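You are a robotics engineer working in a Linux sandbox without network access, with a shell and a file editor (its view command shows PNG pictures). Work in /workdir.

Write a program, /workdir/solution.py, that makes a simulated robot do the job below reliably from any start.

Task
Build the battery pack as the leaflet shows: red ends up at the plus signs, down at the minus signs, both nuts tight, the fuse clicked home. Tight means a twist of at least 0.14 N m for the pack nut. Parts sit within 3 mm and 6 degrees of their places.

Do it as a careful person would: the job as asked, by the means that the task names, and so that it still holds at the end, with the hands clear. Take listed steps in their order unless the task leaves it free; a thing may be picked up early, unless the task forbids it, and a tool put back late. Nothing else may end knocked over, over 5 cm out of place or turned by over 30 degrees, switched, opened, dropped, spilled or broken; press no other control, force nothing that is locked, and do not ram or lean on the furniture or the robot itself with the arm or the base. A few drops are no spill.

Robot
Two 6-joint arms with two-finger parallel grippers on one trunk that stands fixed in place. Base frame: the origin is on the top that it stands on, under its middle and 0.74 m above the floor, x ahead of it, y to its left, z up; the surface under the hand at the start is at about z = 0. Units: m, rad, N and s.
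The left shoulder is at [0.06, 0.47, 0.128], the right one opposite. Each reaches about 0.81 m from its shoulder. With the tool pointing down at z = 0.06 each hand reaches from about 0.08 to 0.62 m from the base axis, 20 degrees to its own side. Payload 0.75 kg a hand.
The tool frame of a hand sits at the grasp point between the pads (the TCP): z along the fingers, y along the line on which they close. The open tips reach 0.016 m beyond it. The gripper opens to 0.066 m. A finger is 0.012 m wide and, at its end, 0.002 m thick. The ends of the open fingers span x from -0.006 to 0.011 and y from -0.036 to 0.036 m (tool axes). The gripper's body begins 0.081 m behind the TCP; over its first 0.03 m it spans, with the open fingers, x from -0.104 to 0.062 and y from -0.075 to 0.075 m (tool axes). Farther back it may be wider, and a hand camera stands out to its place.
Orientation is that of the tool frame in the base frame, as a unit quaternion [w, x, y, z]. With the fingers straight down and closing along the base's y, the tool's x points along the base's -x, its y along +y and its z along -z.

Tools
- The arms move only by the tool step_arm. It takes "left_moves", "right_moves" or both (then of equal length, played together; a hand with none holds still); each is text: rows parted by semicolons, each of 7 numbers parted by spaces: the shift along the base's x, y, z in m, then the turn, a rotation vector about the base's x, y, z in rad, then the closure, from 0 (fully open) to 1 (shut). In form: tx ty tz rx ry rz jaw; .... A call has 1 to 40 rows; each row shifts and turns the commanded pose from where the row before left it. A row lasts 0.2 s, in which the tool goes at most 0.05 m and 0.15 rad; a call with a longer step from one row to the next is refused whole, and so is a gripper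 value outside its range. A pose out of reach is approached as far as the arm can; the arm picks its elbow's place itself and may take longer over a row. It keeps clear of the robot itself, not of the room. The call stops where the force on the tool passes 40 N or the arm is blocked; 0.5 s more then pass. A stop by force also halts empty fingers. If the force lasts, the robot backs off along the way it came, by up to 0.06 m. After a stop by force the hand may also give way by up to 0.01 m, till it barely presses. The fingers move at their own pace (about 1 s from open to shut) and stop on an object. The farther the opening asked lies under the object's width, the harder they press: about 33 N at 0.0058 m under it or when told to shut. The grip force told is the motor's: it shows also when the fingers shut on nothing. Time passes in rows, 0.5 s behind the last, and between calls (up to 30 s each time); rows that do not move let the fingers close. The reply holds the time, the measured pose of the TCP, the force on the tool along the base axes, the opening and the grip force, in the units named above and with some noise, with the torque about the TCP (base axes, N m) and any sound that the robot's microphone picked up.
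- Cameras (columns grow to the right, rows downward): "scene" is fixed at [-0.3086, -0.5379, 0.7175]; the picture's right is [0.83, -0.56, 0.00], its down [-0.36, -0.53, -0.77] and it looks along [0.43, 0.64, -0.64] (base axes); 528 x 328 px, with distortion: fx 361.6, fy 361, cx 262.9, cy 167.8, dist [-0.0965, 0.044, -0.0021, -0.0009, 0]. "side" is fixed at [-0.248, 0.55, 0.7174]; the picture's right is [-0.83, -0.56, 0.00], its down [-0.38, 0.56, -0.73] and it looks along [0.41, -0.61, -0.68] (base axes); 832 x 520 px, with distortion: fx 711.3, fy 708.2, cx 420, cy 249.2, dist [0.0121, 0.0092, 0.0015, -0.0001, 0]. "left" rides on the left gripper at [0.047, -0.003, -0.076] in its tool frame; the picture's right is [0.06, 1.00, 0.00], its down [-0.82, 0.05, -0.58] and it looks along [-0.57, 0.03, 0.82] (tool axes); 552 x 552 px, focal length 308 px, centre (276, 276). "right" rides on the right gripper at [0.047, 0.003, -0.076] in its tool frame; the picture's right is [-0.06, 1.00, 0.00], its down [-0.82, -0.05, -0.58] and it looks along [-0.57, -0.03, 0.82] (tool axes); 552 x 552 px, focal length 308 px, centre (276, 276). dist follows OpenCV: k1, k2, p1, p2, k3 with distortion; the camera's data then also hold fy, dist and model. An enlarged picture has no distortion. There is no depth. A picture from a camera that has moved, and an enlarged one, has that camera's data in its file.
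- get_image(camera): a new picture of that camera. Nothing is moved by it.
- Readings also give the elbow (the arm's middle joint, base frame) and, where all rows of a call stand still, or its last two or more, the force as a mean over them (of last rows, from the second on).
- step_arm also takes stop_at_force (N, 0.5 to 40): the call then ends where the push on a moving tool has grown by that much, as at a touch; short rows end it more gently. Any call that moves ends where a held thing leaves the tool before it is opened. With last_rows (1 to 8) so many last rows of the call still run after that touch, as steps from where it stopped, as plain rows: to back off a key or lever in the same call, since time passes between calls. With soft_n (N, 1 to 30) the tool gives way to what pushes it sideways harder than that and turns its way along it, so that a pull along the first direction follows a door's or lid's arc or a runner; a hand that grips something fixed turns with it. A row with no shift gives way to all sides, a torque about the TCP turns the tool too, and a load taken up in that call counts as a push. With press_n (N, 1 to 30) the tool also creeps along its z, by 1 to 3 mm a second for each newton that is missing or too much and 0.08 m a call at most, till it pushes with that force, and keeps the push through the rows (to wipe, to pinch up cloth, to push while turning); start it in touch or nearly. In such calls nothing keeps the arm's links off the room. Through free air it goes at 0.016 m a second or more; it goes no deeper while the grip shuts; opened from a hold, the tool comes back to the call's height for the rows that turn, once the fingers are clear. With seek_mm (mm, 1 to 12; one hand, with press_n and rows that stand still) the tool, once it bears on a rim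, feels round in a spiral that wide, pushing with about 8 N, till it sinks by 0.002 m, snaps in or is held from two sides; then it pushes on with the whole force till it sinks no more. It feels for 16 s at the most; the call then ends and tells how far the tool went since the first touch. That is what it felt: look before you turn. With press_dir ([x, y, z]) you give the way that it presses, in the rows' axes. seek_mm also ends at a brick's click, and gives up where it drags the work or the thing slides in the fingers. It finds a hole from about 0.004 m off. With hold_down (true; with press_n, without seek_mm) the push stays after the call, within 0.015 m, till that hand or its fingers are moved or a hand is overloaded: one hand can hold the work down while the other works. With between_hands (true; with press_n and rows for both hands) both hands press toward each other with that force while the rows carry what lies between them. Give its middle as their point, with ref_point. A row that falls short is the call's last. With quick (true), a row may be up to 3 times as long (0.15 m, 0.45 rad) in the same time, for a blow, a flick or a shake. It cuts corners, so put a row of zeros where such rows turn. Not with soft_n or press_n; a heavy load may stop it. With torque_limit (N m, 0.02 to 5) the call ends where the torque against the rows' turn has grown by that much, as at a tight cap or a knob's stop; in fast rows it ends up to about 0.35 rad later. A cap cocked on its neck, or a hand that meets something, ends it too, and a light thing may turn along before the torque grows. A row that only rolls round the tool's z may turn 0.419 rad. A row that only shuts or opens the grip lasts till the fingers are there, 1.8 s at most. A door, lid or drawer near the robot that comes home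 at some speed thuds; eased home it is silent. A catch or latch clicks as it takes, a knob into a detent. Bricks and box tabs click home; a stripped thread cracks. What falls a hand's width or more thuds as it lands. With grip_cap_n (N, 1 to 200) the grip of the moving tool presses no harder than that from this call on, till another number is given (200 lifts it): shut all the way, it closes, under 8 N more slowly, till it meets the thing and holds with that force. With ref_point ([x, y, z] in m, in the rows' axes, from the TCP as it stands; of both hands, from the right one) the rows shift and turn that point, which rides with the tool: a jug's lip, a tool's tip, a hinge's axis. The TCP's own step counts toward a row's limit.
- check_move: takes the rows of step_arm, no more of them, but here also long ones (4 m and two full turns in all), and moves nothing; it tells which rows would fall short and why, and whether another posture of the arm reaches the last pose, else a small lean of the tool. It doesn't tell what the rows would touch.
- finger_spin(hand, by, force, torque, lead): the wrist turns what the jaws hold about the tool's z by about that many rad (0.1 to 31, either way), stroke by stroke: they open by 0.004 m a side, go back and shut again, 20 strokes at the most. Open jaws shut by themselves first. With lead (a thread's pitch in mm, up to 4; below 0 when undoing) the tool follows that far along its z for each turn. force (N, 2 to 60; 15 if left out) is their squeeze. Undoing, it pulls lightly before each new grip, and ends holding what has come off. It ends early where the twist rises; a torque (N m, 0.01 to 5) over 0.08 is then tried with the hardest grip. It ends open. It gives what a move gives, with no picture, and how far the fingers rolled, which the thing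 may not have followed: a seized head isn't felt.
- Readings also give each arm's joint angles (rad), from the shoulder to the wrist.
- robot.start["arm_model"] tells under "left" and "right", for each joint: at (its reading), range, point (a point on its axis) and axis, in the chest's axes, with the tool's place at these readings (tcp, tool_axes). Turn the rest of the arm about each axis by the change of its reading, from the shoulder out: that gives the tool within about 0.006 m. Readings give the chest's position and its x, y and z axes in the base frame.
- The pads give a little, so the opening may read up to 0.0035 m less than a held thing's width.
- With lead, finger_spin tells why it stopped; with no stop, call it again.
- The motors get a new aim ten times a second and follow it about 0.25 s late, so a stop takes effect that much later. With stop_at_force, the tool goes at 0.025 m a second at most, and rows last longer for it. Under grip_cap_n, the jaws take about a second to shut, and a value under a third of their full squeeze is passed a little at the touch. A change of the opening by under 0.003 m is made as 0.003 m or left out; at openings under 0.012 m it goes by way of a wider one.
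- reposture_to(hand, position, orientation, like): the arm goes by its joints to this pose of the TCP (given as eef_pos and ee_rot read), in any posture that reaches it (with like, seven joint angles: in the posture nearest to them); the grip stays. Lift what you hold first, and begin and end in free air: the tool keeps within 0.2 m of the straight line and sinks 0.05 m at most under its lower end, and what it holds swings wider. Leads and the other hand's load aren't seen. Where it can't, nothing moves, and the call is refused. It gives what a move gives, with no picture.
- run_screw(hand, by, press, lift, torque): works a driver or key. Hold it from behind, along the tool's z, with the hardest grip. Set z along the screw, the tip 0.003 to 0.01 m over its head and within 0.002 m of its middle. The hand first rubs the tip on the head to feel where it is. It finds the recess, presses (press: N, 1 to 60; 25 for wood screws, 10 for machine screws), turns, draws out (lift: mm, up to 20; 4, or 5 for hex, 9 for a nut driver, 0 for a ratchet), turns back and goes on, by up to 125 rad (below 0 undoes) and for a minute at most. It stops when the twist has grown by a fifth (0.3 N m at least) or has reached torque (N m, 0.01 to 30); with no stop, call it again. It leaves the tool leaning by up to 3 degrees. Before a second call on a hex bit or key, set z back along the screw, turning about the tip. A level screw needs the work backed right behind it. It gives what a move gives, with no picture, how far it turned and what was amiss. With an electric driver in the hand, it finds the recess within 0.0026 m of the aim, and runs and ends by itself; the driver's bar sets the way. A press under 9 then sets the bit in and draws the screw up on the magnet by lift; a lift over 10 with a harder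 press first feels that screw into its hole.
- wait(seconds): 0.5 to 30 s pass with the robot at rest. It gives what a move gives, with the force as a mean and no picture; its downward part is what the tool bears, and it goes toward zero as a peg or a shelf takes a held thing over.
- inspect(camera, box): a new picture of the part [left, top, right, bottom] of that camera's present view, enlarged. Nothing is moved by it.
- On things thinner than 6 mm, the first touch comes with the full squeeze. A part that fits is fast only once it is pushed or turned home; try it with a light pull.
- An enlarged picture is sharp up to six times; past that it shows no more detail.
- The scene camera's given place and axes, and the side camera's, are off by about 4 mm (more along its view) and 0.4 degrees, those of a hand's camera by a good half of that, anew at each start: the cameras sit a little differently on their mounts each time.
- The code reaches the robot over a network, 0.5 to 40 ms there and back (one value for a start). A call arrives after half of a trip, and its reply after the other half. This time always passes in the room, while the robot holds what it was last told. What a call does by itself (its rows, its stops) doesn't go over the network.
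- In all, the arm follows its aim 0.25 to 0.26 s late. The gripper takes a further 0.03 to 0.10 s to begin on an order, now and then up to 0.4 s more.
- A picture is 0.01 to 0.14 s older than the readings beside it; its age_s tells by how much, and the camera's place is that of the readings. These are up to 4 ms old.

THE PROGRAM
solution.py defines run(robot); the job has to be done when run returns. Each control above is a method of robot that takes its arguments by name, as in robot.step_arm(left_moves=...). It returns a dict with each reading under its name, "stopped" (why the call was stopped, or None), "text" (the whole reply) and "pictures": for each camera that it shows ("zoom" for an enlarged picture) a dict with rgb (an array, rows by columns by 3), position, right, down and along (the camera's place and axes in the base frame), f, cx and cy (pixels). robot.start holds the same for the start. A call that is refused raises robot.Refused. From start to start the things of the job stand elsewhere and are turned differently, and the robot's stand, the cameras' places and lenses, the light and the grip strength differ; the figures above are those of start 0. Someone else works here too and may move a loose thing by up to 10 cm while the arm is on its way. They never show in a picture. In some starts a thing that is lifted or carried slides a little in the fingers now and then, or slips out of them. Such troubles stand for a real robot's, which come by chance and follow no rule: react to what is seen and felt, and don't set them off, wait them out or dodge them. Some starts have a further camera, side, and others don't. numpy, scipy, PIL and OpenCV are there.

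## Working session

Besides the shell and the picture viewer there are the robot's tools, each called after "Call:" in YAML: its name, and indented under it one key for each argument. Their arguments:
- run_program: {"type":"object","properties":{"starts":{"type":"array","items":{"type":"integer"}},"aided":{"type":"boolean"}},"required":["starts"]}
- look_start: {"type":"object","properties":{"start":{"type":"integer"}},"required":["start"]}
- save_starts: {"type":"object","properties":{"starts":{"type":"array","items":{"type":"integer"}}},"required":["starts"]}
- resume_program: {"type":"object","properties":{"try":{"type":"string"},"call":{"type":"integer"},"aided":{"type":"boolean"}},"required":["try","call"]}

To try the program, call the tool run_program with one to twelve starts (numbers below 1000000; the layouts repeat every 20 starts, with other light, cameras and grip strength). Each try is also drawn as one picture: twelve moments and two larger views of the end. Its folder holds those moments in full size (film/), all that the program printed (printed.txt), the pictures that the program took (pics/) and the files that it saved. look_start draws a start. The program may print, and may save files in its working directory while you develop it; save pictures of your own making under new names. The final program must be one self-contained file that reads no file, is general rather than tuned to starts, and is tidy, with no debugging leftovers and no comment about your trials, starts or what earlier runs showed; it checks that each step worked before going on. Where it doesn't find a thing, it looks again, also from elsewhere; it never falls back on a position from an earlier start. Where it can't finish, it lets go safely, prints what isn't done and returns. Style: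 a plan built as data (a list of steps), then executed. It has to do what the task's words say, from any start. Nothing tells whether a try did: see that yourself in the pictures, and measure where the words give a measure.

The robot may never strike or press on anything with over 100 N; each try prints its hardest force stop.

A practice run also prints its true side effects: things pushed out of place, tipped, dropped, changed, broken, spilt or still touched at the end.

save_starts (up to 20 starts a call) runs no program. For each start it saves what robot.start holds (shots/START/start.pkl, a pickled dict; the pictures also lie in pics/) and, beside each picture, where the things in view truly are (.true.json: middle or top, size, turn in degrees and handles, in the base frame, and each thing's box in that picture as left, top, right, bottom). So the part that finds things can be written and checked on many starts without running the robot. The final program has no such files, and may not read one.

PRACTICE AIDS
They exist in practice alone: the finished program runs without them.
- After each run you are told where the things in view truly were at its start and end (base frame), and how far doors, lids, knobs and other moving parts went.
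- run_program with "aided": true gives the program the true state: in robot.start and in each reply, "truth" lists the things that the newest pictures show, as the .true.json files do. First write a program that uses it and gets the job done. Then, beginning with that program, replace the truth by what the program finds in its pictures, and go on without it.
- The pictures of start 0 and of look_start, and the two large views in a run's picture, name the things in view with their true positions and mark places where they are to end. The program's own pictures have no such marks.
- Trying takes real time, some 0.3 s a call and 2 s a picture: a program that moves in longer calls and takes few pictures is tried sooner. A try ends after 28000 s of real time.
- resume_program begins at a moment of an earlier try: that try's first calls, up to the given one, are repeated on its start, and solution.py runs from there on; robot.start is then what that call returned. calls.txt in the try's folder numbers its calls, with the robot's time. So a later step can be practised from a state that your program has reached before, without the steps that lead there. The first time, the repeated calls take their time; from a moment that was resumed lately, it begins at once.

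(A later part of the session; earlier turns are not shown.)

Call:
run_program:
  starts: [0,1,3,5,6,8,9,10,12,14,15,19]
  aided: true

```text
start 0: the program ran to its end; ended at 672 s after 310 calls; force stops 0; side effects: pack plate is still touched; picture: runs/034_start0/film.png
truly, at the start (base frame, m): cell holder middle [0.125, 0.017, 0.047], turned -132.0 degrees; pack cell middle [0.144, 0.196, 0.037], turned 167.0 degrees; pack cell middle [0.074, 0.217, 0.037], turned -170.0 degrees; pack cell middle [0.121, 0.298, 0.037], turned -2.0 degrees; pack cell middle [0.146, 0.23, 0.037], turned 6.0 degrees; pack cell middle [0.22, 0.119, 0.033], turned 121.0 degrees; pack cell middle [0.121, 0.111, 0.033], turned -79.0 degrees; contact plate middle [0.201, -0.2, 0.009], turned -92.0 degrees; protection board middle [0.127, -0.27, 0.016], turned 112.0 degrees; blade fuse middle [0.067, -0.246, 0.014], turned -92.0 degrees; pack nut middle [0.097, -0.161, 0.011], turned -79.0 degrees; pack nut middle [0.028, -0.187, 0.009], turned 70.0 degrees; battery pack leaflet middle [0.381, 0.031, 0.133], turned -91.0 degrees; lid tray middle [0.141, -0.198, 0.008], turned -92.0 degrees; cell tray middle [0.14, 0.225, 0.009], turned -90.0 degrees
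truly, at the end (base frame, m): cell holder middle [0.151, 0.001, 0.047], turned -102.0 degrees; pack cell middle [0.158, -0.025, 0.042], turned 105.0 degrees; pack cell middle [0.139, 0.004, 0.042], turned 112.0 degrees; pack cell middle [0.134, -0.02, 0.042], turned -162.0 degrees; pack cell middle [0.145, 0.027, 0.042], turned 112.0 degrees; pack cell middle [0.168, 0.022, 0.042], turned 29.0 degrees; pack cell middle [0.163, -0.001, 0.042], turned 14.0 degrees; contact plate middle [0.199, -0.071, 0.034], turned -97.0 degrees; protection board middle [0.127, -0.27, 0.016], turned 112.0 degrees; blade fuse middle [0.067, -0.246, 0.014], turned -92.0 degrees; pack nut middle [0.097, -0.161, 0.011], turned -79.0 degrees; pack nut middle [0.028, -0.187, 0.009], turned 70.0 degrees; lid tray middle [0.141, -0.198, 0.008], turned -92.0 degrees; battery pack leaflet middle [0.381, 0.031, 0.133], turned -91.0 degrees; cell tray middle [0.14, 0.226, 0.009], turned -90.0 degrees
Trouble while trying to put on the contact plate: the plate slipped out of the fingers.
Trouble while trying to put on the contact plate: no way is clear for the left hand.
Trouble while trying to put on the contact plate: no way is clear for the left hand.
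Trouble while trying to put on the contact plate: no way is clear for the left hand.
Trouble while trying to put on the contact plate: no way is clear for the left hand.
Trouble while trying to put on the contact plate: no way is clear for the left hand.
Trouble while trying to put on the contact plate: no way is clear for the left hand.
Trouble while trying to put on the contact plate: no way is clear for the left hand.
Trouble while trying to put on the contact plate: no way is clear for the left hand.
Trouble while trying to put on the contact plate: no way is clear for the left hand.
Trouble while giving up: no way is clear for the left hand.
Trouble while giving up: no way is clear for the left hand.
Trouble while giving up: no way is clear for the left hand.
Not done: put on the contact plate; put on the board; put on a nut; run a nut down; put on a nut; run a nut down; tighten the second nut; tighten the first nut; push in the fuse; take the hands away.

start 1: the program ran to its end; ended at 2245 s after 758 calls; force stops 0; side effects: none; picture: runs/034_start1/film.png
truly, at the start (base frame, m): cell holder middle [0.23, 0.066, 0.047], turned 171.0 degrees; pack cell middle [0.205, 0.304, 0.037], turned -89.0 degrees; pack cell middle [0.242, 0.212, 0.037], turned -71.0 degrees; pack cell middle [0.282, 0.16, 0.033], turned 51.0 degrees; pack cell middle [0.173, 0.266, 0.037], turned 75.0 degrees; pack cell middle [0.275, 0.255, 0.037], turned -89.0 degrees; pack cell middle [0.309, 0.204, 0.037], turned 178.0 degrees; contact plate middle [0.3, -0.14, 0.009], turned -90.0 degrees; protection board middle [0.285, -0.206, 0.018], turned 17.0 degrees; blade fuse middle [0.168, -0.19, 0.014], turned -90.0 degrees; pack nut middle [0.188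, -0.073, 0.011], turned -52.0 degrees; pack nut middle [0.168, -0.135, 0.011], turned -90.0 degrees; lid tray middle [0.24, -0.14, 0.008], turned -90.0 degrees; battery pack leaflet middle [0.482, 0.161, 0.133], turned -95.0 degrees; cell tray middle [0.24, 0.254, 0.009], turned -89.0 degrees
truly, at the end (base frame, m): cell holder middle [0.204, 0.025, 0.047], turned 169.0 degrees; pack cell middle [0.183, 0.042, 0.042], turned 80.0 degrees; pack cell middle [0.225, 0.009, 0.042], turned -90.0 degrees; pack cell middle [0.201, 0.013, 0.042], turned 130.0 degrees; pack cell middle [0.23, 0.033, 0.042], turned -10.0 degrees; pack cell middle [0.206, 0.037, 0.042], turned 16.0 degrees; pack cell middle [0.178, 0.018, 0.042], turned -10.0 degrees; contact plate middle [0.204, 0.025, 0.074], turned 169.0 degrees; protection board middle [0.264, 0.136, 0.006], turned 136.0 degrees; blade fuse middle [0.168, -0.191, 0.014], turned -90.0 degrees; pack nut middle [0.188, -0.074, 0.011], turned -52.0 degrees; pack nut middle [0.168, -0.136, 0.011], turned -90.0 degrees; cell tray middle [0.24, 0.255, 0.009], turned -89.0 degrees; lid tray middle [0.24, -0.141, 0.008], turned -90.0 degrees; battery pack leaflet middle [0.482, 0.161, 0.133], turned -95.0 degrees
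Trouble while trying to put on the contact plate: the board slipped out of the fingers.
Trouble while trying to put on the contact plate: the plate slipped out of the fingers.
Trouble while trying to put on the contact plate: the plate slipped out of the fingers.
Trouble while trying to put on the contact plate: the fingers missed the plate.
Trouble while trying to put on the board: the board slipped out of the fingers.
Trouble while trying to put on the board: the board is not where it was.
Trouble while trying to put on the board: the board is not where it was.
Trouble while trying to put on the board: the board is not where it was.
Trouble while trying to put on the board: the board is not where it was.
Trouble while trying to put on the board: the board is not where it was.
Trouble while trying to put on the board: the board is not where it was.
Trouble while trying to put on the board: the board is not where it was.
Trouble while trying to put on the board: the board is not where it was.
Trouble while trying to put on the board: the board is not where it was.
Not done: put on the board; put on a nut; run a nut down; put on a nut; run a nut down; tighten the second nut; tighten the first nut; push in the fuse; take the hands away.

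start 3: the program ran to its end; ended at 1009 s after 448 calls; force stops 0; side effects: none; picture: runs/034_start3/film.png
truly, at the start (base frame, m): cell holder middle [0.188, -0.011, 0.047], turned 102.0 degrees; pack cell middle [0.126, 0.254, 0.037], turned -4.0 degrees; pack cell middle [0.271, 0.181, 0.037], turned -79.0 degrees; pack cell middle [0.188, 0.244, 0.037], turned -100.0 degrees; pack cell middle [0.232, 0.15, 0.037], turned -26.0 degrees; pack cell middle [0.175, 0.301, 0.033], turned -100.0 degrees; pack cell middle [0.28, 0.252, 0.033], turned 106.0 degrees; contact plate middle [0.25, -0.19, 0.009], turned -90.0 degrees; protection board middle [0.153, -0.157, 0.021], turned -15.0 degrees; blade fuse middle [0.118, -0.24, 0.014], turned -90.0 degrees; pack nut middle [0.106, -0.113, 0.011], turned -166.0 degrees; pack nut middle [0.132, -0.172, 0.011], turned 73.0 degrees; battery pack leaflet middle [0.426, -0.009, 0.133], turned -86.0 degrees; lid tray middle [0.19, -0.19, 0.008], turned -90.0 degrees; cell tray middle [0.198, 0.208, 0.009], turned -75.0 degrees
truly, at the end (base frame, m): cell holder middle [0.198, 0.013, 0.047], turned 132.0 degrees; pack cell middle [0.207, 0.021, 0.042], turned 60.0 degrees; pack cell middle [0.205, -0.013, 0.042], turned 104.0 degrees; pack cell middle [0.173, 0.023, 0.042], turned 111.0 degrees; pack cell middle [0.189, 0.005, 0.042], turned -133.0 degrees; pack cell middle [0.19, 0.039, 0.042], turned -26.0 degrees; pack cell middle [0.222, 0.003, 0.042], turned 57.0 degrees; contact plate middle [0.198, 0.013, 0.074], turned -48.0 degrees; protection board middle [0.198, 0.013, 0.085], turned -48.0 degrees; blade fuse middle [0.118, -0.24, 0.014], turned -90.0 degrees; pack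 nut middle [0.106, -0.113, 0.011], turned -166.0 degrees; pack nut middle [0.132, -0.172, 0.011], turned 73.0 degrees; battery pack leaflet middle [0.427, -0.009, 0.133], turned -86.0 degrees; cell tray middle [0.198, 0.208, 0.009], turned -75.0 degrees; lid tray middle [0.19, -0.19, 0.008], turned -90.0 degrees
Trouble while trying to put on the contact plate: the plate slipped out of the fingers.
Trouble while trying to put on the board: the board slipped out of the fingers.
Trouble while trying to put on the board: the board slipped out of the fingers.
Trouble while trying to put on the board: the board is not where it was.
The pack is built.

start 5: the program ran to its end; ended at 1543 s after 696 calls; force stops 0; side effects: none; picture: runs/034_start5/film.png
truly, at the start (base frame, m): cell holder middle [0.285, 0.049, 0.047], turned 178.0 degrees; pack cell middle [0.348, 0.159, 0.033], turned 136.0 degrees; pack cell middle [0.29, 0.197, 0.037], turned 92.0 degrees; pack cell middle [0.232, 0.161, 0.033], turned -170.0 degrees; pack cell middle [0.293, 0.298, 0.037], turned -172.0 degrees; pack cell middle [0.278, 0.239, 0.037], turned 55.0 degrees; pack cell middle [0.325, 0.205, 0.037], turned -90.0 degrees; contact plate middle [0.35, -0.14, 0.009], turned -90.0 degrees; protection board middle [0.307, -0.205, 0.017], turned -115.0 degrees; blade fuse middle [0.218, -0.19, 0.014], turned -90.0 degrees; pack nut middle [0.225, -0.063, 0.011], turned -131.0 degrees; pack nut middle [0.202, -0.164, 0.011], turned 173.0 degrees; cell tray middle [0.29, 0.255, 0.009], turned -90.0 degrees; lid tray middle [0.29, -0.14, 0.008], turned -90.0 degrees; battery pack leaflet middle [0.529, 0.126, 0.133], turned -90.0 degrees
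truly, at the end (base frame, m): cell holder middle [0.296, 0.035, 0.047], turned 153.0 degrees; pack cell middle [0.312, 0.014, 0.042], turned -76.0 degrees; pack cell middle [0.269, 0.035, 0.042], turned 141.0 degrees; pack cell middle [0.291, 0.025, 0.042], turned -92.0 degrees; pack cell middle [0.28, 0.056, 0.042], turned -128.0 degrees; pack cell middle [0.323, 0.035, 0.042], turned -61.0 degrees; pack cell middle [0.302, 0.046, 0.042], turned 2.0 degrees; contact plate middle [0.296, 0.035, 0.074], turned -27.0 degrees; protection board middle [0.297, 0.035, 0.085], turned 153.0 degrees; blade fuse middle [0.218, -0.192, 0.014], turned -89.0 degrees; pack nut middle [0.249, -0.103, 0.011], turned 152.0 degrees; pack nut middle [0.202, -0.167, 0.011], turned 174.0 degrees; lid tray middle [0.29, -0.142, 0.008], turned -89.0 degrees; battery pack leaflet middle [0.529, 0.126, 0.133], turned -90.0 degrees; cell tray middle [0.289, 0.256, 0.009], turned -90.0 degrees
Trouble while trying to put on the contact plate: the board slipped out of the fingers.
Trouble while trying to put on the contact plate: the plate slipped out of the fingers.
Trouble while trying to put on the contact plate: the plate slipped out of the fingers.
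Trouble while trying to put on the contact plate: no plate can be picked up.
Trouble while trying to put on the contact plate: the fingers missed the plate.
Trouble while trying to put on the contact plate: the plate slipped out of the fingers.
Trouble while trying to put on the contact plate: the plate does not go in.
Trouble while trying to put on the contact plate: the plate slipped out of the fingers.
Trouble while trying to put on the board: the board slipped out of the fingers.
Trouble while trying to put on the board: the holder or the leaflet is not seen.
The pack is built.

start 6: the program ran to its end; ended at 812 s after 367 calls; force stops 8, the hardest at 61 N; side effects: none; picture: runs/034_start6/film.png
truly, at the start (base frame, m): cell holder middle [0.231, 0.053, 0.047], turned -35.0 degrees; pack cell middle [0.205, 0.305, 0.037], turned -90.0 degrees; pack cell middle [0.205, 0.255, 0.037], turned -90.0 degrees; pack cell middle [0.3, 0.255, 0.037], turned 166.0 degrees; pack cell middle [0.304, 0.322, 0.037], turned -29.0 degrees; pack cell middle [0.241, 0.207, 0.037], turned -25.0 degrees; pack cell middle [0.306, 0.209, 0.037], turned -176.0 degrees; contact plate middle [0.3, -0.14, 0.009], turned -90.0 degrees; protection board middle [0.28, -0.227, 0.014], turned -162.0 degrees; blade fuse middle [0.168, -0.19, 0.014], turned -90.0 degrees; pack nut middle [0.188, -0.126, 0.011], turned 78.0 degrees; pack nut middle [0.236, -0.159, 0.011], turned -169.0 degrees; lid tray middle [0.24, -0.14, 0.008], turned -90.0 degrees; battery pack leaflet middle [0.482, 0.123, 0.133], turned -93.0 degrees; cell tray middle [0.24, 0.255, 0.009], turned -90.0 degrees
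truly, at the end (base frame, m): cell holder middle [0.195, 0.029, 0.047], turned -19.0 degrees; pack cell middle [0.168, 0.025, 0.042], turned -96.0 degrees; pack cell middle [0.221, 0.032, 0.042], turned -119.0 degrees; pack cell middle [0.191, 0.017, 0.042], turned -125.0 degrees; pack cell middle [0.213, 0.01, 0.042], turned 28.0 degrees; pack cell middle [0.199, 0.04, 0.042], turned 62.0 degrees; pack cell middle [0.176, 0.048, 0.042], turned -26.0 degrees; contact plate middle [0.227, -0.039, 0.014], turned -1.0 degrees; protection board middle [0.281, -0.235, 0.012], turned -165.0 degrees; blade fuse middle [0.168, -0.19, 0.014], turned -90.0 degrees; pack nut middle [0.188, -0.126, 0.011], turned 78.0 degrees; pack nut middle [0.236, -0.159, 0.011], turned -169.0 degrees; cell tray middle [0.24, 0.255, 0.009], turned -90.0 degrees; lid tray middle [0.24, -0.14, 0.008], turned -90.0 degrees; battery pack leaflet middle [0.482, 0.123, 0.133], turned -93.0 degrees
while trying to put on the contact plate: no plate can be picked up.
Trouble while trying to put on the contact plate: the plate slipped out of the fingers.
Trouble while trying to put on the contact plate: a move was stopped: stopped in row 4 (left hand): the force on the tool passed its limit at 58 N (the readings are from after the stop) (hand on the other arm); the commanded pose is now the measured one.
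Trouble while trying to put on the contact plate: a move was stopped: stopped in row 4 (left hand): the force on the tool passed its limit at 53 N (the readings are from after the stop) (hand on the other arm); the commanded pose is now the measured one.
Trouble while trying to put on the contact plate: a move was stopped: stopped in row 5 (left hand): the force on the tool passed its limit at 43 N (the readings are from after the stop) (hand on the other arm); the commanded pose is now the measured one.
Trouble while trying to put on the contact plate: a move was stopped: stopped in row 4 (left hand): the force on the tool passed its limit at 46 N (the readings are from after the stop) (hand on the other arm); the commanded pose is now the measured one.
Trouble while trying to put on the contact plate: a move was stopped: stopped in row 4 (left hand): the force on the tool passed its limit at 46 N (the readings are from after the stop) (hand on the other arm); the commanded pose is now the measured one.
Trouble while trying to put on the contact plate: a move was stopped: stopped in row 4 (left hand): the force on the tool passed its limit at 55 N (the readings are from after the stop) (hand on the other arm); the commanded pose is now the measured one.
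Trouble while trying to put on the contact plate: a move was stopped: stopped in row 4 (left hand): the force on the tool passed its limit at 55 N (the readings are from after the stop) (hand on the other arm); the commanded pose is now the measured one.
Trouble while giving up: a move was stopped: stopped in row 4 (left hand): the force on the tool passed its limit at 61 N (the readings are from after the stop) (hand on the other arm); the commanded pose is now the measured one.
Trouble while giving up: there is no room to put down the plate.
Trouble while giving up: the plate slipped out of the fingers.
Not done: put on the contact plate; put on the board; put on a nut; run a nut down; put on a nut; run a nut down; tighten the second nut; tighten the first nut; push in the fuse; take the hands away.

start 8: the program ran to its end; ended at 959 s after 441 calls; force stops 1, the hardest at 56 N; side effects: none; picture: runs/034_start8/film.png
truly, at the start (base frame, m): cell holder middle [0.155, -0.018, 0.047], turned -6.0 degrees; pack cell middle [0.187, 0.138, 0.037], turned 140.0 degrees; pack cell middle [0.115, 0.197, 0.037], turned -171.0 degrees; pack cell middle [0.176, 0.197, 0.037], turned 49.0 degrees; pack cell middle [0.212, 0.251, 0.037], turned -85.0 degrees; pack cell middle [0.238, 0.164, 0.037], turned -123.0 degrees; pack cell middle [0.125, 0.265, 0.037], turned -42.0 degrees; contact plate middle [0.25, -0.191, 0.009], turned -75.0 degrees; protection board middle [0.245, -0.18, 0.018], turned 17.0 degrees; blade fuse middle [0.135, -0.272, 0.014], turned -75.0 degrees; pack nut middle [0.109, -0.171, 0.011], turned -75.0 degrees; pack nut middle [0.121, -0.219, 0.011], turned -75.0 degrees; battery pack leaflet middle [0.443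, -0.023, 0.133], turned -93.0 degrees; cell tray middle [0.181, 0.198, 0.009], turned -85.0 degrees; lid tray middle [0.192, -0.206, 0.008], turned -75.0 degrees
truly, at the end (base frame, m): cell holder middle [0.187, -0.012, 0.047], turned -21.0 degrees; pack cell middle [0.192, -0.001, 0.042], turned 45.0 degrees; pack cell middle [0.183, -0.023, 0.042], turned 75.0 degrees; pack cell middle [0.214, -0.009, 0.042], turned 154.0 degrees; pack cell middle [0.161, -0.014, 0.042], turned -100.0 degrees; pack cell middle [0.17, 0.008, 0.042], turned 148.0 degrees; pack cell middle [0.206, -0.032, 0.042], turned -123.0 degrees; contact plate middle [0.187, -0.012, 0.074], turned -21.0 degrees; protection board middle [0.188, -0.012, 0.085], turned -21.0 degrees; blade fuse middle [0.135, -0.272, 0.014], turned -76.0 degrees; pack nut middle [0.109, -0.171, 0.011], turned -76.0 degrees; pack nut middle [0.121, -0.219, 0.011], turned -76.0 degrees; lid tray middle [0.192, -0.206, 0.008], turned -76.0 degrees; cell tray middle [0.181, 0.199, 0.009], turned -85.0 degrees; battery pack leaflet middle [0.443, -0.023, 0.133], turned -93.0 degrees
Trouble while trying to put on the contact plate: the board slipped out of the fingers.
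Trouble while trying to put on the contact plate: the plate slipped out of the fingers.
Trouble while trying to put on the contact plate: a move was stopped: stopped in row 4 (left hand): the force on the tool passed its limit at 56 N (the readings are from after the stop) (hand on the other arm); the commanded pose is now the measured one.
Trouble while trying to put on the board: the board slipped out of the fingers.
The pack is built.

start 9: the program ran to its end; ended at 976 s after 457 calls; force stops 0; side effects: none; picture: runs/034_start9/film.png
truly, at the start (base frame, m): cell holder middle [0.276, 0.05, 0.047], turned 88.0 degrees; pack cell middle [0.349, 0.309, 0.037], turned 162.0 degrees; pack cell middle [0.272, 0.24, 0.037], turned 86.0 degrees; pack cell middle [0.323, 0.159, 0.033], turned -34.0 degrees; pack cell middle [0.296, 0.301, 0.037], turned -21.0 degrees; pack cell middle [0.357, 0.222, 0.037], turned -154.0 degrees; pack cell middle [0.29, 0.201, 0.037], turned 50.0 degrees; contact plate middle [0.35, -0.14, 0.009], turned -90.0 degrees; protection board middle [0.356, -0.081, 0.018], turned 168.0 degrees; blade fuse middle [0.218, -0.19, 0.014], turned -90.0 degrees; pack nut middle [0.201, -0.083, 0.011], turned -171.0 degrees; pack nut middle [0.218, -0.135, 0.011], turned -90.0 degrees; lid tray middle [0.29, -0.14, 0.008], turned -90.0 degrees; battery pack leaflet middle [0.537, 0.002, 0.133], turned -89.0 degrees; cell tray middle [0.29, 0.255, 0.009], turned -90.0 degrees
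truly, at the end (base frame, m): cell holder middle [0.233, 0.021, 0.047], turned 162.0 degrees; pack cell middle [0.214, 0.04, 0.042], turned -142.0 degrees; pack cell middle [0.206, 0.017, 0.042], turned 90.0 degrees; pack cell middle [0.229, 0.01, 0.042], turned -141.0 degrees; pack cell middle [0.259, 0.025, 0.042], turned -52.0 degrees; pack cell middle [0.237, 0.032, 0.042], turned 17.0 degrees; pack cell middle [0.252, 0.002, 0.042], turned -52.0 degrees; contact plate middle [0.233, 0.021, 0.074], turned 162.0 degrees; protection board middle [0.232, 0.021, 0.085], turned 162.0 degrees; blade fuse middle [0.218, -0.19, 0.014], turned -90.0 degrees; pack nut middle [0.201, -0.083, 0.011], turned -171.0 degrees; pack nut middle [0.218, -0.135, 0.011], turned -90.0 degrees; lid tray middle [0.29, -0.14, 0.008], turned -90.0 degrees; cell tray middle [0.29, 0.255, 0.009], turned -90.0 degrees; battery pack leaflet middle [0.537, 0.002, 0.133], turned -89.0 degrees
Trouble while trying to put on the contact plate: the board slipped out of the fingers.
Trouble while trying to put on the contact plate: the plate slipped out of the fingers.
Trouble while trying to put on the contact plate: the plate slipped out of the fingers.
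Trouble while trying to put on the board: the board slipped out of the fingers.
The pack is built.

start 10: the program ran to its end; ended at 2122 s after 718 calls; force stops 0; side effects: none; picture: runs/034_start10/film.png
truly, at the start (base frame, m): cell holder middle [0.303, 0.008, 0.047], turned 145.0 degrees; pack cell middle [0.253, 0.27, 0.037], turned 54.0 degrees; pack cell middle [0.256, 0.215, 0.037], turned 52.0 degrees; pack cell middle [0.367, 0.282, 0.037], turned 175.0 degrees; pack cell middle [0.325, 0.25, 0.037], turned -23.0 degrees; pack cell middle [0.329, 0.14, 0.037], turned -81.0 degrees; pack cell middle [0.389, 0.208, 0.037], turned 24.0 degrees; contact plate middle [0.404, -0.184, 0.009], turned -84.0 degrees; protection board middle [0.316, -0.155, 0.02], turned -49.0 degrees; blade fuse middle [0.277, -0.248, 0.014], turned -84.0 degrees; pack nut middle [0.224, -0.146, 0.008], turned 0.0 degrees; pack nut middle [0.229, -0.195, 0.007], turned -126.0 degrees; lid tray middle [0.344, -0.191, 0.008], turned -84.0 degrees; battery pack leaflet middle [0.588, -0.016, 0.133], turned -93.0 degrees; cell tray middle [0.324, 0.212, 0.009], turned -86.0 degrees
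truly, at the end (base frame, m): cell holder middle [0.25, 0.02, 0.047], turned 161.0 degrees; pack cell middle [0.277, 0.024, 0.042], turned -54.0 degrees; pack cell middle [0.269, 0.001, 0.042], turned -28.0 degrees; pack cell middle [0.232, 0.04, 0.042], turned -122.0 degrees; pack cell middle [0.254, 0.032, 0.042], turned 129.0 degrees; pack cell middle [0.247, 0.009, 0.042], turned -9.0 degrees; pack cell middle [0.224, 0.017, 0.042], turned 136.0 degrees; contact plate middle [0.251, 0.021, 0.074], turned -19.0 degrees; protection board middle [0.251, 0.019, 0.085], turned 161.0 degrees; blade fuse middle [0.277, -0.248, 0.014], turned -84.0 degrees; pack nut middle [0.219, -0.158, 0.007], turned 0.0 degrees; pack nut middle [0.229, -0.195, 0.007], turned -126.0 degrees; cell tray middle [0.324, 0.212, 0.009], turned -86.0 degrees; lid tray middle [0.344, -0.19, 0.008], turned -84.0 degrees; battery pack leaflet middle [0.588, -0.016, 0.133], turned -93.0 degrees
Trouble while trying to put on the contact plate: the plate slipped out of the fingers.
Trouble while trying to put on the contact plate: the plate slipped out of the fingers.
Trouble while trying to put on the board: the board slipped out of the fingers.
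Trouble while trying to put on the board: the board is not where it was.
Trouble while trying to put on the board: no board can be picked up.
Trouble while trying to put on the board: the board is not where it was.
Trouble while trying to put on the board: the board is not where it was.
Trouble while trying to put on the board: the board is not where it was.
Trouble while trying to put on the board: the board is not where it was.
Trouble while trying to put on the board: the board is not where it was.
Trouble while trying to put on the board: the board is not where it was.
The pack is built.

start 12: the program ran to its end; ended at 1016 s after 496 calls; force stops 0; side effects: none; picture: runs/034_start12/film.png
truly, at the start (base frame, m): cell holder middle [0.251, 0.017, 0.047], turned 121.0 degrees; pack cell middle [0.233, 0.259, 0.037], turned 110.0 degrees; pack cell middle [0.281, 0.254, 0.037], turned -84.0 degrees; pack cell middle [0.292, 0.194, 0.037], turned -179.0 degrees; pack cell middle [0.395, 0.283, 0.033], turned -115.0 degrees; pack cell middle [0.379, 0.223, 0.033], turned 54.0 degrees; pack cell middle [0.316, 0.236, 0.037], turned 91.0 degrees; contact plate middle [0.349, -0.188, 0.009], turned -87.0 degrees; protection board middle [0.281, -0.134, 0.018], turned 142.0 degrees; blade fuse middle [0.22, -0.245, 0.014], turned -87.0 degrees; pack nut middle [0.195, -0.119, 0.011], turned 162.0 degrees; pack nut middle [0.217, -0.19, 0.011], turned -87.0 degrees; lid tray middle [0.289, -0.191, 0.008], turned -87.0 degrees; battery pack leaflet middle [0.546, 0.054, 0.133], turned -91.0 degrees; cell tray middle [0.29, 0.205, 0.009], turned -90.0 degrees
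truly, at the end (base frame, m): cell holder middle [0.233, 0.021, 0.047], turned 151.0 degrees; pack cell middle [0.239, 0.032, 0.042], turned 101.0 degrees; pack cell middle [0.207, 0.023, 0.042], turned -108.0 degrees; pack cell middle [0.227, 0.011, 0.042], turned 63.0 degrees; pack cell middle [0.218, 0.044, 0.042], turned -65.0 degrees; pack cell middle [0.26, 0.02, 0.042], turned -63.0 degrees; pack cell middle [0.249, -0.001, 0.042], turned 60.0 degrees; contact plate middle [0.234, 0.022, 0.074], turned 151.0 degrees; protection board middle [0.233, 0.022, 0.085], turned 151.0 degrees; blade fuse middle [0.22, -0.245, 0.014], turned -87.0 degrees; pack nut middle [0.195, -0.119, 0.011], turned 163.0 degrees; pack nut middle [0.217, -0.19, 0.011], turned -87.0 degrees; cell tray middle [0.289, 0.206, 0.009], turned -90.0 degrees; lid tray middle [0.289, -0.191, 0.008], turned -87.0 degrees; battery pack leaflet middle [0.546, 0.054, 0.133], turned -91.0 degrees
Trouble while trying to put on the contact plate: the board slipped out of the fingers.
Trouble while trying to put on the contact plate: the plate slipped out of the fingers.
Trouble while trying to put on the contact plate: the plate slipped out of the fingers.
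Trouble while trying to put on the board: the right arm does not reach.
Trouble while trying to put on the board: the board is not seen in the fingers.
Trouble while trying to put on the board: the board is not where it was.
The pack is built.

start 14: the program ran to its end; ended at 1302 s after 491 calls; force stops 0; side effects: none; picture: runs/034_start14/film.png
truly, at the start (base frame, m): cell holder middle [0.226, 0.084, 0.047], turned -127.0 degrees; pack cell middle [0.218, 0.351, 0.033], turned -41.0 degrees; pack cell middle [0.24, 0.235, 0.037], turned -42.0 degrees; pack cell middle [0.173, 0.207, 0.037], turned -171.0 degrees; pack cell middle [0.308, 0.193, 0.037], turned 132.0 degrees; pack cell middle [0.15, 0.298, 0.033], turned -31.0 degrees; pack cell middle [0.306, 0.238, 0.037], turned 25.0 degrees; contact plate middle [0.289, -0.128, 0.009], turned -100.0 degrees; protection board middle [0.161, -0.059, 0.016], turned -18.0 degrees; blade fuse middle [0.168, -0.19, 0.014], turned -90.0 degrees; pack nut middle [0.168, -0.085, 0.011], turned -90.0 degrees; pack nut middle [0.168, -0.135, 0.011], turned -90.0 degrees; lid tray middle [0.24, -0.14, 0.008], turned -90.0 degrees; battery pack leaflet middle [0.486, 0.184, 0.133], turned -89.0 degrees; cell tray middle [0.24, 0.255, 0.009], turned -90.0 degrees
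truly, at the end (base frame, m): cell holder middle [0.201, 0.028, 0.047], turned 174.0 degrees; pack cell middle [0.226, 0.037, 0.042], turned -35.0 degrees; pack cell middle [0.176, 0.018, 0.042], turned 75.0 degrees; pack cell middle [0.199, 0.016, 0.042], turned -74.0 degrees; pack cell middle [0.223, 0.013, 0.042], turned 33.0 degrees; pack cell middle [0.144, 0.225, 0.009], turned -1.0 degrees; pack cell middle [0.202, 0.039, 0.042], turned -99.0 degrees; contact plate middle [0.289, -0.128, 0.009], turned -100.0 degrees; protection board middle [0.161, -0.059, 0.016], turned -18.0 degrees; blade fuse middle [0.168, -0.19, 0.014], turned -90.0 degrees; pack nut middle [0.168, -0.085, 0.011], turned -90.0 degrees; pack nut middle [0.168, -0.135, 0.011], turned -90.0 degrees; cell tray middle [0.234, 0.253, 0.009], turned -91.0 degrees; lid tray middle [0.24, -0.14, 0.008], turned -90.0 degrees; battery pack leaflet middle [0.486, 0.184, 0.133], turned -89.0 degrees
Trouble while trying to put in a cell: the cell slipped out of the fingers.
Trouble while trying to put in a cell: the cell is not where it was.
Trouble while trying to put in a cell: the cell is not where it was.
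Trouble while trying to put in a cell: the fingers missed the cell.
Trouble while trying to put in a cell: the fingers missed the cell.
Trouble while trying to put in a cell: the fingers missed the cell.
Trouble while trying to put in a cell: the fingers missed the cell.
Trouble while trying to put in a cell: the fingers missed the cell.
Trouble while trying to put in a cell: the fingers missed the cell.
Trouble while trying to put in a cell: the fingers missed the cell.
Trouble while trying to put in a cell: the fingers missed the cell.
Trouble while trying to put in a cell: the fingers missed the cell.
Not done: put in a cell; put on the contact plate; put on the board; put on a nut; run a nut down; put on a nut; run a nut down; tighten the second nut; tighten the first nut; push in the fuse; take the hands away.

start 15: the program ran to its end; ended at 1439 s after 590 calls; force stops 0; side effects: none; picture: runs/034_start15/film.png
truly, at the start (base frame, m): cell holder middle [0.272, 0.021, 0.047], turned 77.0 degrees; pack cell middle [0.259, 0.274, 0.037], turned -38.0 degrees; pack cell middle [0.203, 0.351, 0.033], turned 124.0 degrees; pack cell middle [0.149, 0.265, 0.033], turned -105.0 degrees; pack cell middle [0.303, 0.283, 0.037], turned 104.0 degrees; pack cell middle [0.353, 0.194, 0.009], turned -118.0 degrees; pack cell middle [0.326, 0.35, 0.033], turned -19.0 degrees; contact plate middle [0.299, -0.158, 0.009], turned -92.0 degrees; protection board middle [0.129, -0.1, 0.015], turned 40.0 degrees; blade fuse middle [0.165, -0.203, 0.014], turned -92.0 degrees; pack nut middle [0.167, -0.097, 0.012], turned -93.0 degrees; pack nut middle [0.151, -0.142, 0.011], turned -32.0 degrees; battery pack leaflet middle [0.48, -0.005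, 0.133], turned -92.0 degrees; lid tray middle [0.239, -0.155, 0.008], turned -92.0 degrees; cell tray middle [0.24, 0.255, 0.009], turned -90.0 degrees
truly, at the end (base frame, m): cell holder middle [0.25, -0.009, 0.047], turned 18.0 degrees; pack cell middle [0.246, 0.002, 0.042], turned -156.0 degrees; pack cell middle [0.253, -0.021, 0.042], turned -166.0 degrees; pack cell middle [0.223, -0.005, 0.042], turned 154.0 degrees; pack cell middle [0.269, 0.009, 0.042], turned 64.0 degrees; pack cell middle [0.276, -0.014, 0.042], turned -83.0 degrees; pack cell middle [0.23, -0.028, 0.042], turned 164.0 degrees; contact plate middle [0.249, -0.009, 0.074], turned -162.0 degrees; protection board middle [0.192, 0.04, 0.006], turned 30.0 degrees; blade fuse middle [0.165, -0.203, 0.014], turned -92.0 degrees; pack nut middle [0.169, -0.098, 0.011], turned -92.0 degrees; pack nut middle [0.151, -0.142, 0.011], turned -32.0 degrees; cell tray middle [0.24, 0.255, 0.009], turned -90.0 degrees; lid tray middle [0.239, -0.155, 0.008], turned -92.0 degrees; battery pack leaflet middle [0.48, -0.005, 0.133], turned -92.0 degrees
Trouble while trying to put on the contact plate: the plate slipped out of the fingers.
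Trouble while trying to put on the board: the board slipped out of the fingers.
Trouble while trying to put on the board: the board is not where it was.
Trouble while trying to put on the board: the board is not where it was.
Trouble while trying to put on the board: the board is not where it was.
Trouble while trying to put on the board: the board is not where it was.
Trouble while trying to put on the board: the board is not where it was.
Trouble while trying to put on the board: the board is not where it was.
Trouble while trying to put on the board: the board is not where it was.
Trouble while trying to put on the board: the board is not where it was.
Trouble while trying to put on the board: the board is not where it was.
Not done: put on the board; put on a nut; run a nut down; put on a nut; run a nut down; tighten the second nut; tighten the first nut; push in the fuse; take the hands away.

start 19: the program ran to its end; ended at 874 s after 418 calls; force stops 0; side effects: none; picture: runs/034_start19/film.png
truly, at the start (base frame, m): cell holder middle [0.251, -0.065, 0.047], turned 19.0 degrees; pack cell middle [0.18, 0.125, 0.037], turned 9.0 degrees; pack cell middle [0.181, 0.085, 0.037], turned -44.0 degrees; pack cell middle [0.244, 0.135, 0.037], turned -101.0 degrees; pack cell middle [0.311, 0.166, 0.037], turned 87.0 degrees; pack cell middle [0.243, 0.204, 0.037], turned -153.0 degrees; pack cell middle [0.238, 0.095, 0.037], turned -120.0 degrees; contact plate middle [0.3, -0.24, 0.009], turned -90.0 degrees; protection board middle [0.269, -0.292, 0.018], turned 76.0 degrees; blade fuse middle [0.168, -0.29, 0.014], turned -90.0 degrees; pack nut middle [0.192, -0.189, 0.011], turned 60.0 degrees; pack nut middle [0.202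, -0.252, 0.011], turned 149.0 degrees; battery pack leaflet middle [0.491, 0.005, 0.133], turned -86.0 degrees; cell tray middle [0.244, 0.16, 0.009], turned -87.0 degrees; lid tray middle [0.24, -0.24, 0.008], turned -90.0 degrees
truly, at the end (base frame, m): cell holder middle [0.236, -0.021, 0.047], turned 18.0 degrees; pack cell middle [0.24, -0.032, 0.042], turned -6.0 degrees; pack cell middle [0.21, -0.017, 0.042], turned 92.0 degrees; pack cell middle [0.255, -0.002, 0.042], turned 131.0 degrees; pack cell middle [0.218, -0.04, 0.042], turned -75.0 degrees; pack cell middle [0.263, -0.024, 0.042], turned -29.0 degrees; pack cell middle [0.233, -0.009, 0.042], turned 140.0 degrees; contact plate middle [0.237, -0.02, 0.074], turned -162.0 degrees; protection board middle [0.237, -0.02, 0.085], turned -162.0 degrees; blade fuse middle [0.168, -0.29, 0.014], turned -90.0 degrees; pack nut middle [0.192, -0.189, 0.011], turned 60.0 degrees; pack nut middle [0.202, -0.252, 0.011], turned 149.0 degrees; cell tray middle [0.244, 0.16, 0.009], turned -87.0 degrees; battery pack leaflet middle [0.491, 0.005, 0.133], turned -86.0 degrees; lid tray middle [0.24, -0.24, 0.008], turned -90.0 degrees
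Trouble while trying to put on the contact plate: the board slipped out of the fingers.
Trouble while trying to put on the contact plate: the plate slipped out of the fingers.
Trouble while trying to put on the board: the board slipped out of the fingers.
The pack is built.
```

```bash
cd /workdir/dev; T(){ grep -v "steer\| try\|>>" ../runs/$1/trace.txt | sed -n "/$2/,\$p" | cut -c1-${4:-230} | head -${3:-40}; echo; }; T 034_start0 "step 9" 16; T 034_start6 "step 9" 36; T 034_start8 "FORCED SLIP plate" 22
```

```text
[260   549] ==== step 9 put on the contact plate
[260   549] pick plate right [ 200.72 -200.82   12.27] yaw -91.946
[263   561]   sight plate 0.971 330 moved [-0.37  0.16  0.63 -0.04  0.14  0.11] [ 200.35 -200.65   12.9 ]
[267   567]   closed on plate right 0.053 [-0.16  0.61  0.95  0.47 -0.12 -0.08]
[269   573] FORCED SLIP plate [199.36 -70.17  99.93] in holder [ 58.01  63.87 100.05]
[272   577] TROUBLE the plate slipped out of the fingers
[284   594]   surveyed [(True, array([196.8 , -73.01,  13.14]), array([0.01, 0.  , 1.  ]))] [(' plate', [197, -73, 9], -97.0, 0)]
[287   629]   sight holder 0.793 265 moved [-0.49  0.37 -0.16  0.06 -0.21 -0.26] [149.48   0.98  -0.23]
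[288   629]   sight plate 0.151 47 moved [ 16.97 -34.23   2.32  -0.18   0.64   5.01] [166.04 -33.26  80.4 ]
[291   638]   examine plate 0.946 [196.03 -72.92  13.06] [ 0. -0.  1.] [(' plate', [197, -73, 9], -97.0, 0)]
[291   638] pick plate left [196.03 -72.92  13.06] yaw 82.996
[294   649]   sight plate 1.0 313 moved [ 0.66  0.5  -0.25  0.21 -0.21  0.04] [196.69 -72.43  12.81]
[300   658]   closed on plate left 0.053 [-0.28 -0.24 -2.74  0.12  0.24  0.12]
[301   659] TROUBLE no way is clear for the left hand
[302   662] TROUBLE no way is clear for the left hand
[303   663] TROUBLE no way is clear for the left hand

[223   472] ==== step 9 put on the contact plate
[223   472] pick plate right [ 298.01 -140.63   13.96] yaw -89.59
[226   480]   sight plate 0.988 343 moved [-1.58  1.86 -1.    1.44 -0.33  0.38] [ 296.43 -138.76   12.96]
[230   487]   closed on plate right 0.053 [-0.19 -0.5  -0.17  0.01 -0.05 -0.31]
[232   494] FORCED SLIP plate [217.99 -22.9  114.74] in holder [ 15.29 -51.61 114.72]
[235   499] TROUBLE the plate slipped out of the fingers
[247   518]   surveyed [(True, array([215.19, -38.98,  14.79]), array([-0.01,  0.23,  0.97]))] [(' plate', [220, -41, 12], -12.0, 15)]
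[249   534]   sight holder 0.73 267 moved [ 1.    0.02  0.25 -0.24 -0.5  -0.25] [220.01  30.95   0.54]
[250   534]   sight plate 0.102 35 moved [  7.76 -46.86  -5.29   1.45   3.39   4.93] [227.   -15.51  73.55]
[253   541]   examine plate 0.905 [216.32 -39.67  16.04] [-0.    0.25  0.97] [(' plate', [220, -41, 12], -12.0, 15)]
[253   541] TROUBLE no plate can be picked up
[265   562]   surveyed [(True, array([215.23, -38.96,  15.12]), array([-0.01,  0.23,  0.97]))] [(' plate', [220, -41, 12], -12.0, 15)]
[265   562] holder to [160.  60.] 11.345 from [220.87  29.32] -18.655
[265   562] pick holder left [220.87  29.32   0.53] yaw 161.345
[267   580]   sight holder 0.75 168 moved [-0.49  1.25 -0.58 -0.04  0.11  0.12] [220.38  30.57  -0.06]
[271   587]   closed on holder left 0.052 [-0.2  -0.24 -0.63 -0.04  0.13  0.11]
[277   597]   sight holder 0.746 173 moved [-0.69  1.19 -0.14  0.01 -0.04 -0.02] [159.31  61.19  -0.14]
[279   599]   sight holder 0.786 290 moved [-0.74 -0.3   0.2  -0.05 -0.01 -0.09] [158.57  60.89   0.06]
[280   599]   sight plate 0.058 20 moved [-9.2  -3.17 -5.2  -0.2   0.16 -0.02] [149.31  57.77  73.16]
[283   606]   examine plate 0.973 [215.93 -39.67  15.84] [-0.01  0.23  0.97] [(' plate', [220, -41, 12], -12.0, 15)]
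[283   606] pick plate left [215.93 -39.67  15.84] yaw 169.15
[286   618]   sight plate 0.965 304 moved [ 0.45  0.5   0.19 -0.74  0.2  -0.08] [216.38 -39.17  16.03]
[290   624]   closed on plate left 0.053 [ 0.76 -0.42  0.22  0.68 -0.03 -0.19]
[293   637]   in hand plate 0.896 268 off [-0.08  0.08  0.18  0.53 -0.03  0.06] 0.053
[294   637]   sight holder 0.888 111 moved [-0.11  0.53 -0.53  0.33 -0.2   0.04] [158.46  61.42  -0.46]
[295   637]   guide 0.797 51 [ 0.06 -0.04 -0.02 -0.   -0.01 -0.05]
[297   640]   in hand plate 0.943 282 off [ 0.02 -0.01  0.01 -0.12 -0.06  0.01] 0.053
[298   640]   sight holder 0.789 97 moved [ 0.56  0.13 -0.06 -0.14  0.04 -0.07] [159.02  61.55  -0.52]
[299   640]   guide 0.75 48 [ 0.07 -0.08 -0.04  0.   -0.01  0.02]
[299   640]   views differ [ 0.64  0.28 -0.08 -0.13  0.04  0.  ]
[300   643] FORCED SLIP plate [170.26  76.94 117.22] in holder [ 14.5   13.14 117.65]
[303   647] TROUBLE the plate slipped out of the fingers
[315   666]   surveyed [(True, array([152.2 , 157.47,   0.79]), array([ 0.04,  0.09, -1.  ]))] [(' plate', [157, 158, 11], 173.0, 166)]
[315   666] holder to [190.  30.] -18.949 from [158.82  60.88] 11.051
[315   666] pick holder left [158.82  60.88   0.17] yaw 11.051
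[317   691]   sight holder 0.729 223 moved [-0.16  1.03 -0.45  0.23 -0.09  0.21] [158.66  61.91  -0.29]

[292   610] FORCED SLIP plate [186.62   4.83 120.23] in holder [-10.18  13.19 118.54]
[295   614] TROUBLE the plate slipped out of the fingers
[307   632]   surveyed [(True, array([209.24,  90.43,   0.8 ]), array([-0., -0., -1.]))] [(' plate', [214, 87, 11], 162.0, 173)]
[310   667]   sight holder 0.595 217 moved [ 2.98 -3.47  2.13 -0.83 -0.42 -0.36] [189.01 -12.57   2.25]
[311   667]   sight plate 0.048 17 moved [-10.21   4.06  -2.19  -0.35  -0.41   1.07] [178.48  -7.3   78.35]
[314   676]   examine plate 0.777 [211.87  88.99   6.54] [-0.    0.12 -0.99] [(' plate', [214, 87, 11], 162.0, 173)]
[314   676] pick plate left [211.87  88.99   6.54] yaw 163.063
[316   684]   sight plate 0.727 208 moved [ 1.21 -0.78  0.93  0.18  0.87  0.29] [213.08  88.21   7.47]
[322   692]   closed on plate left 0.047 [ 0.13 -0.11 -0.77 -0.14  0.09  0.08]
[323   694] hand over [116.94   8.16 170.2 ] [ 0.42 -0.91 -0.  ] [  95.48    9.32  135.1  -144.27   59.81  -19.92] [ 60.15  13.08 129.02 119.06  69.29  32.47]
[327   713]   ends 0.971 338 [-1.52  6.24 -1.04  1.64  0.02 -1.97]
[328   713]   sight plate 0.966 336 moved [-0.02  0.15 -0.28  0.03 -0.04 -0.07] [124.8   -4.28 168.66]
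[332   720]   closed on plate right 0.053 [-0.96  0.05 -0.98  0.29  0.23  0.08]
[334   726] TROUBLE a move was stopped: stopped in row 4 (left hand): the force on the tool passed its limit at 56 N (the readings are from after the stop) (hand on the other arm); the commanded pose is now the measured one
[347   754]   surveyed [(True, array([  67.65, -179.98,  291.23]), array([ 0.01, -0.  ,  1.  ]))] [(' plate', [65, -181, 288], 179.0, 1)]
[349   780]   in hand plate 0.973 320 off [-0.48 -0.09 -1.15 -0.15 -0.26 -0.03] 0.053
[350   780]   sight holder 0.856 77 moved [ 5.11 -3.53  0.09 -0.41 -0.37 -0.41] [189.32 -11.57   0.29]
[351   780]   guide 0.823 51 [-0.    0.1  -0.01 -0.   -0.   -0.03]
[354   786]   in hand plate 0.982 323 off [ 0.   -0.    0.   -0.12  0.09  0.01] 0.053
[355   786]   sight holder 0.713 97 moved [ 1.77 -0.18 -0.1  -0.12 -0.07 -0.31] [191.09 -11.75   0.2 ]
[356   786]   guide 0.609 39 [-0.07  0.06  0.01 -0.   -0.   -0.03]
[356   786]   views differ [ 1.6  -0.03 -0.08 -0.11 -0.07 -0.31]
```

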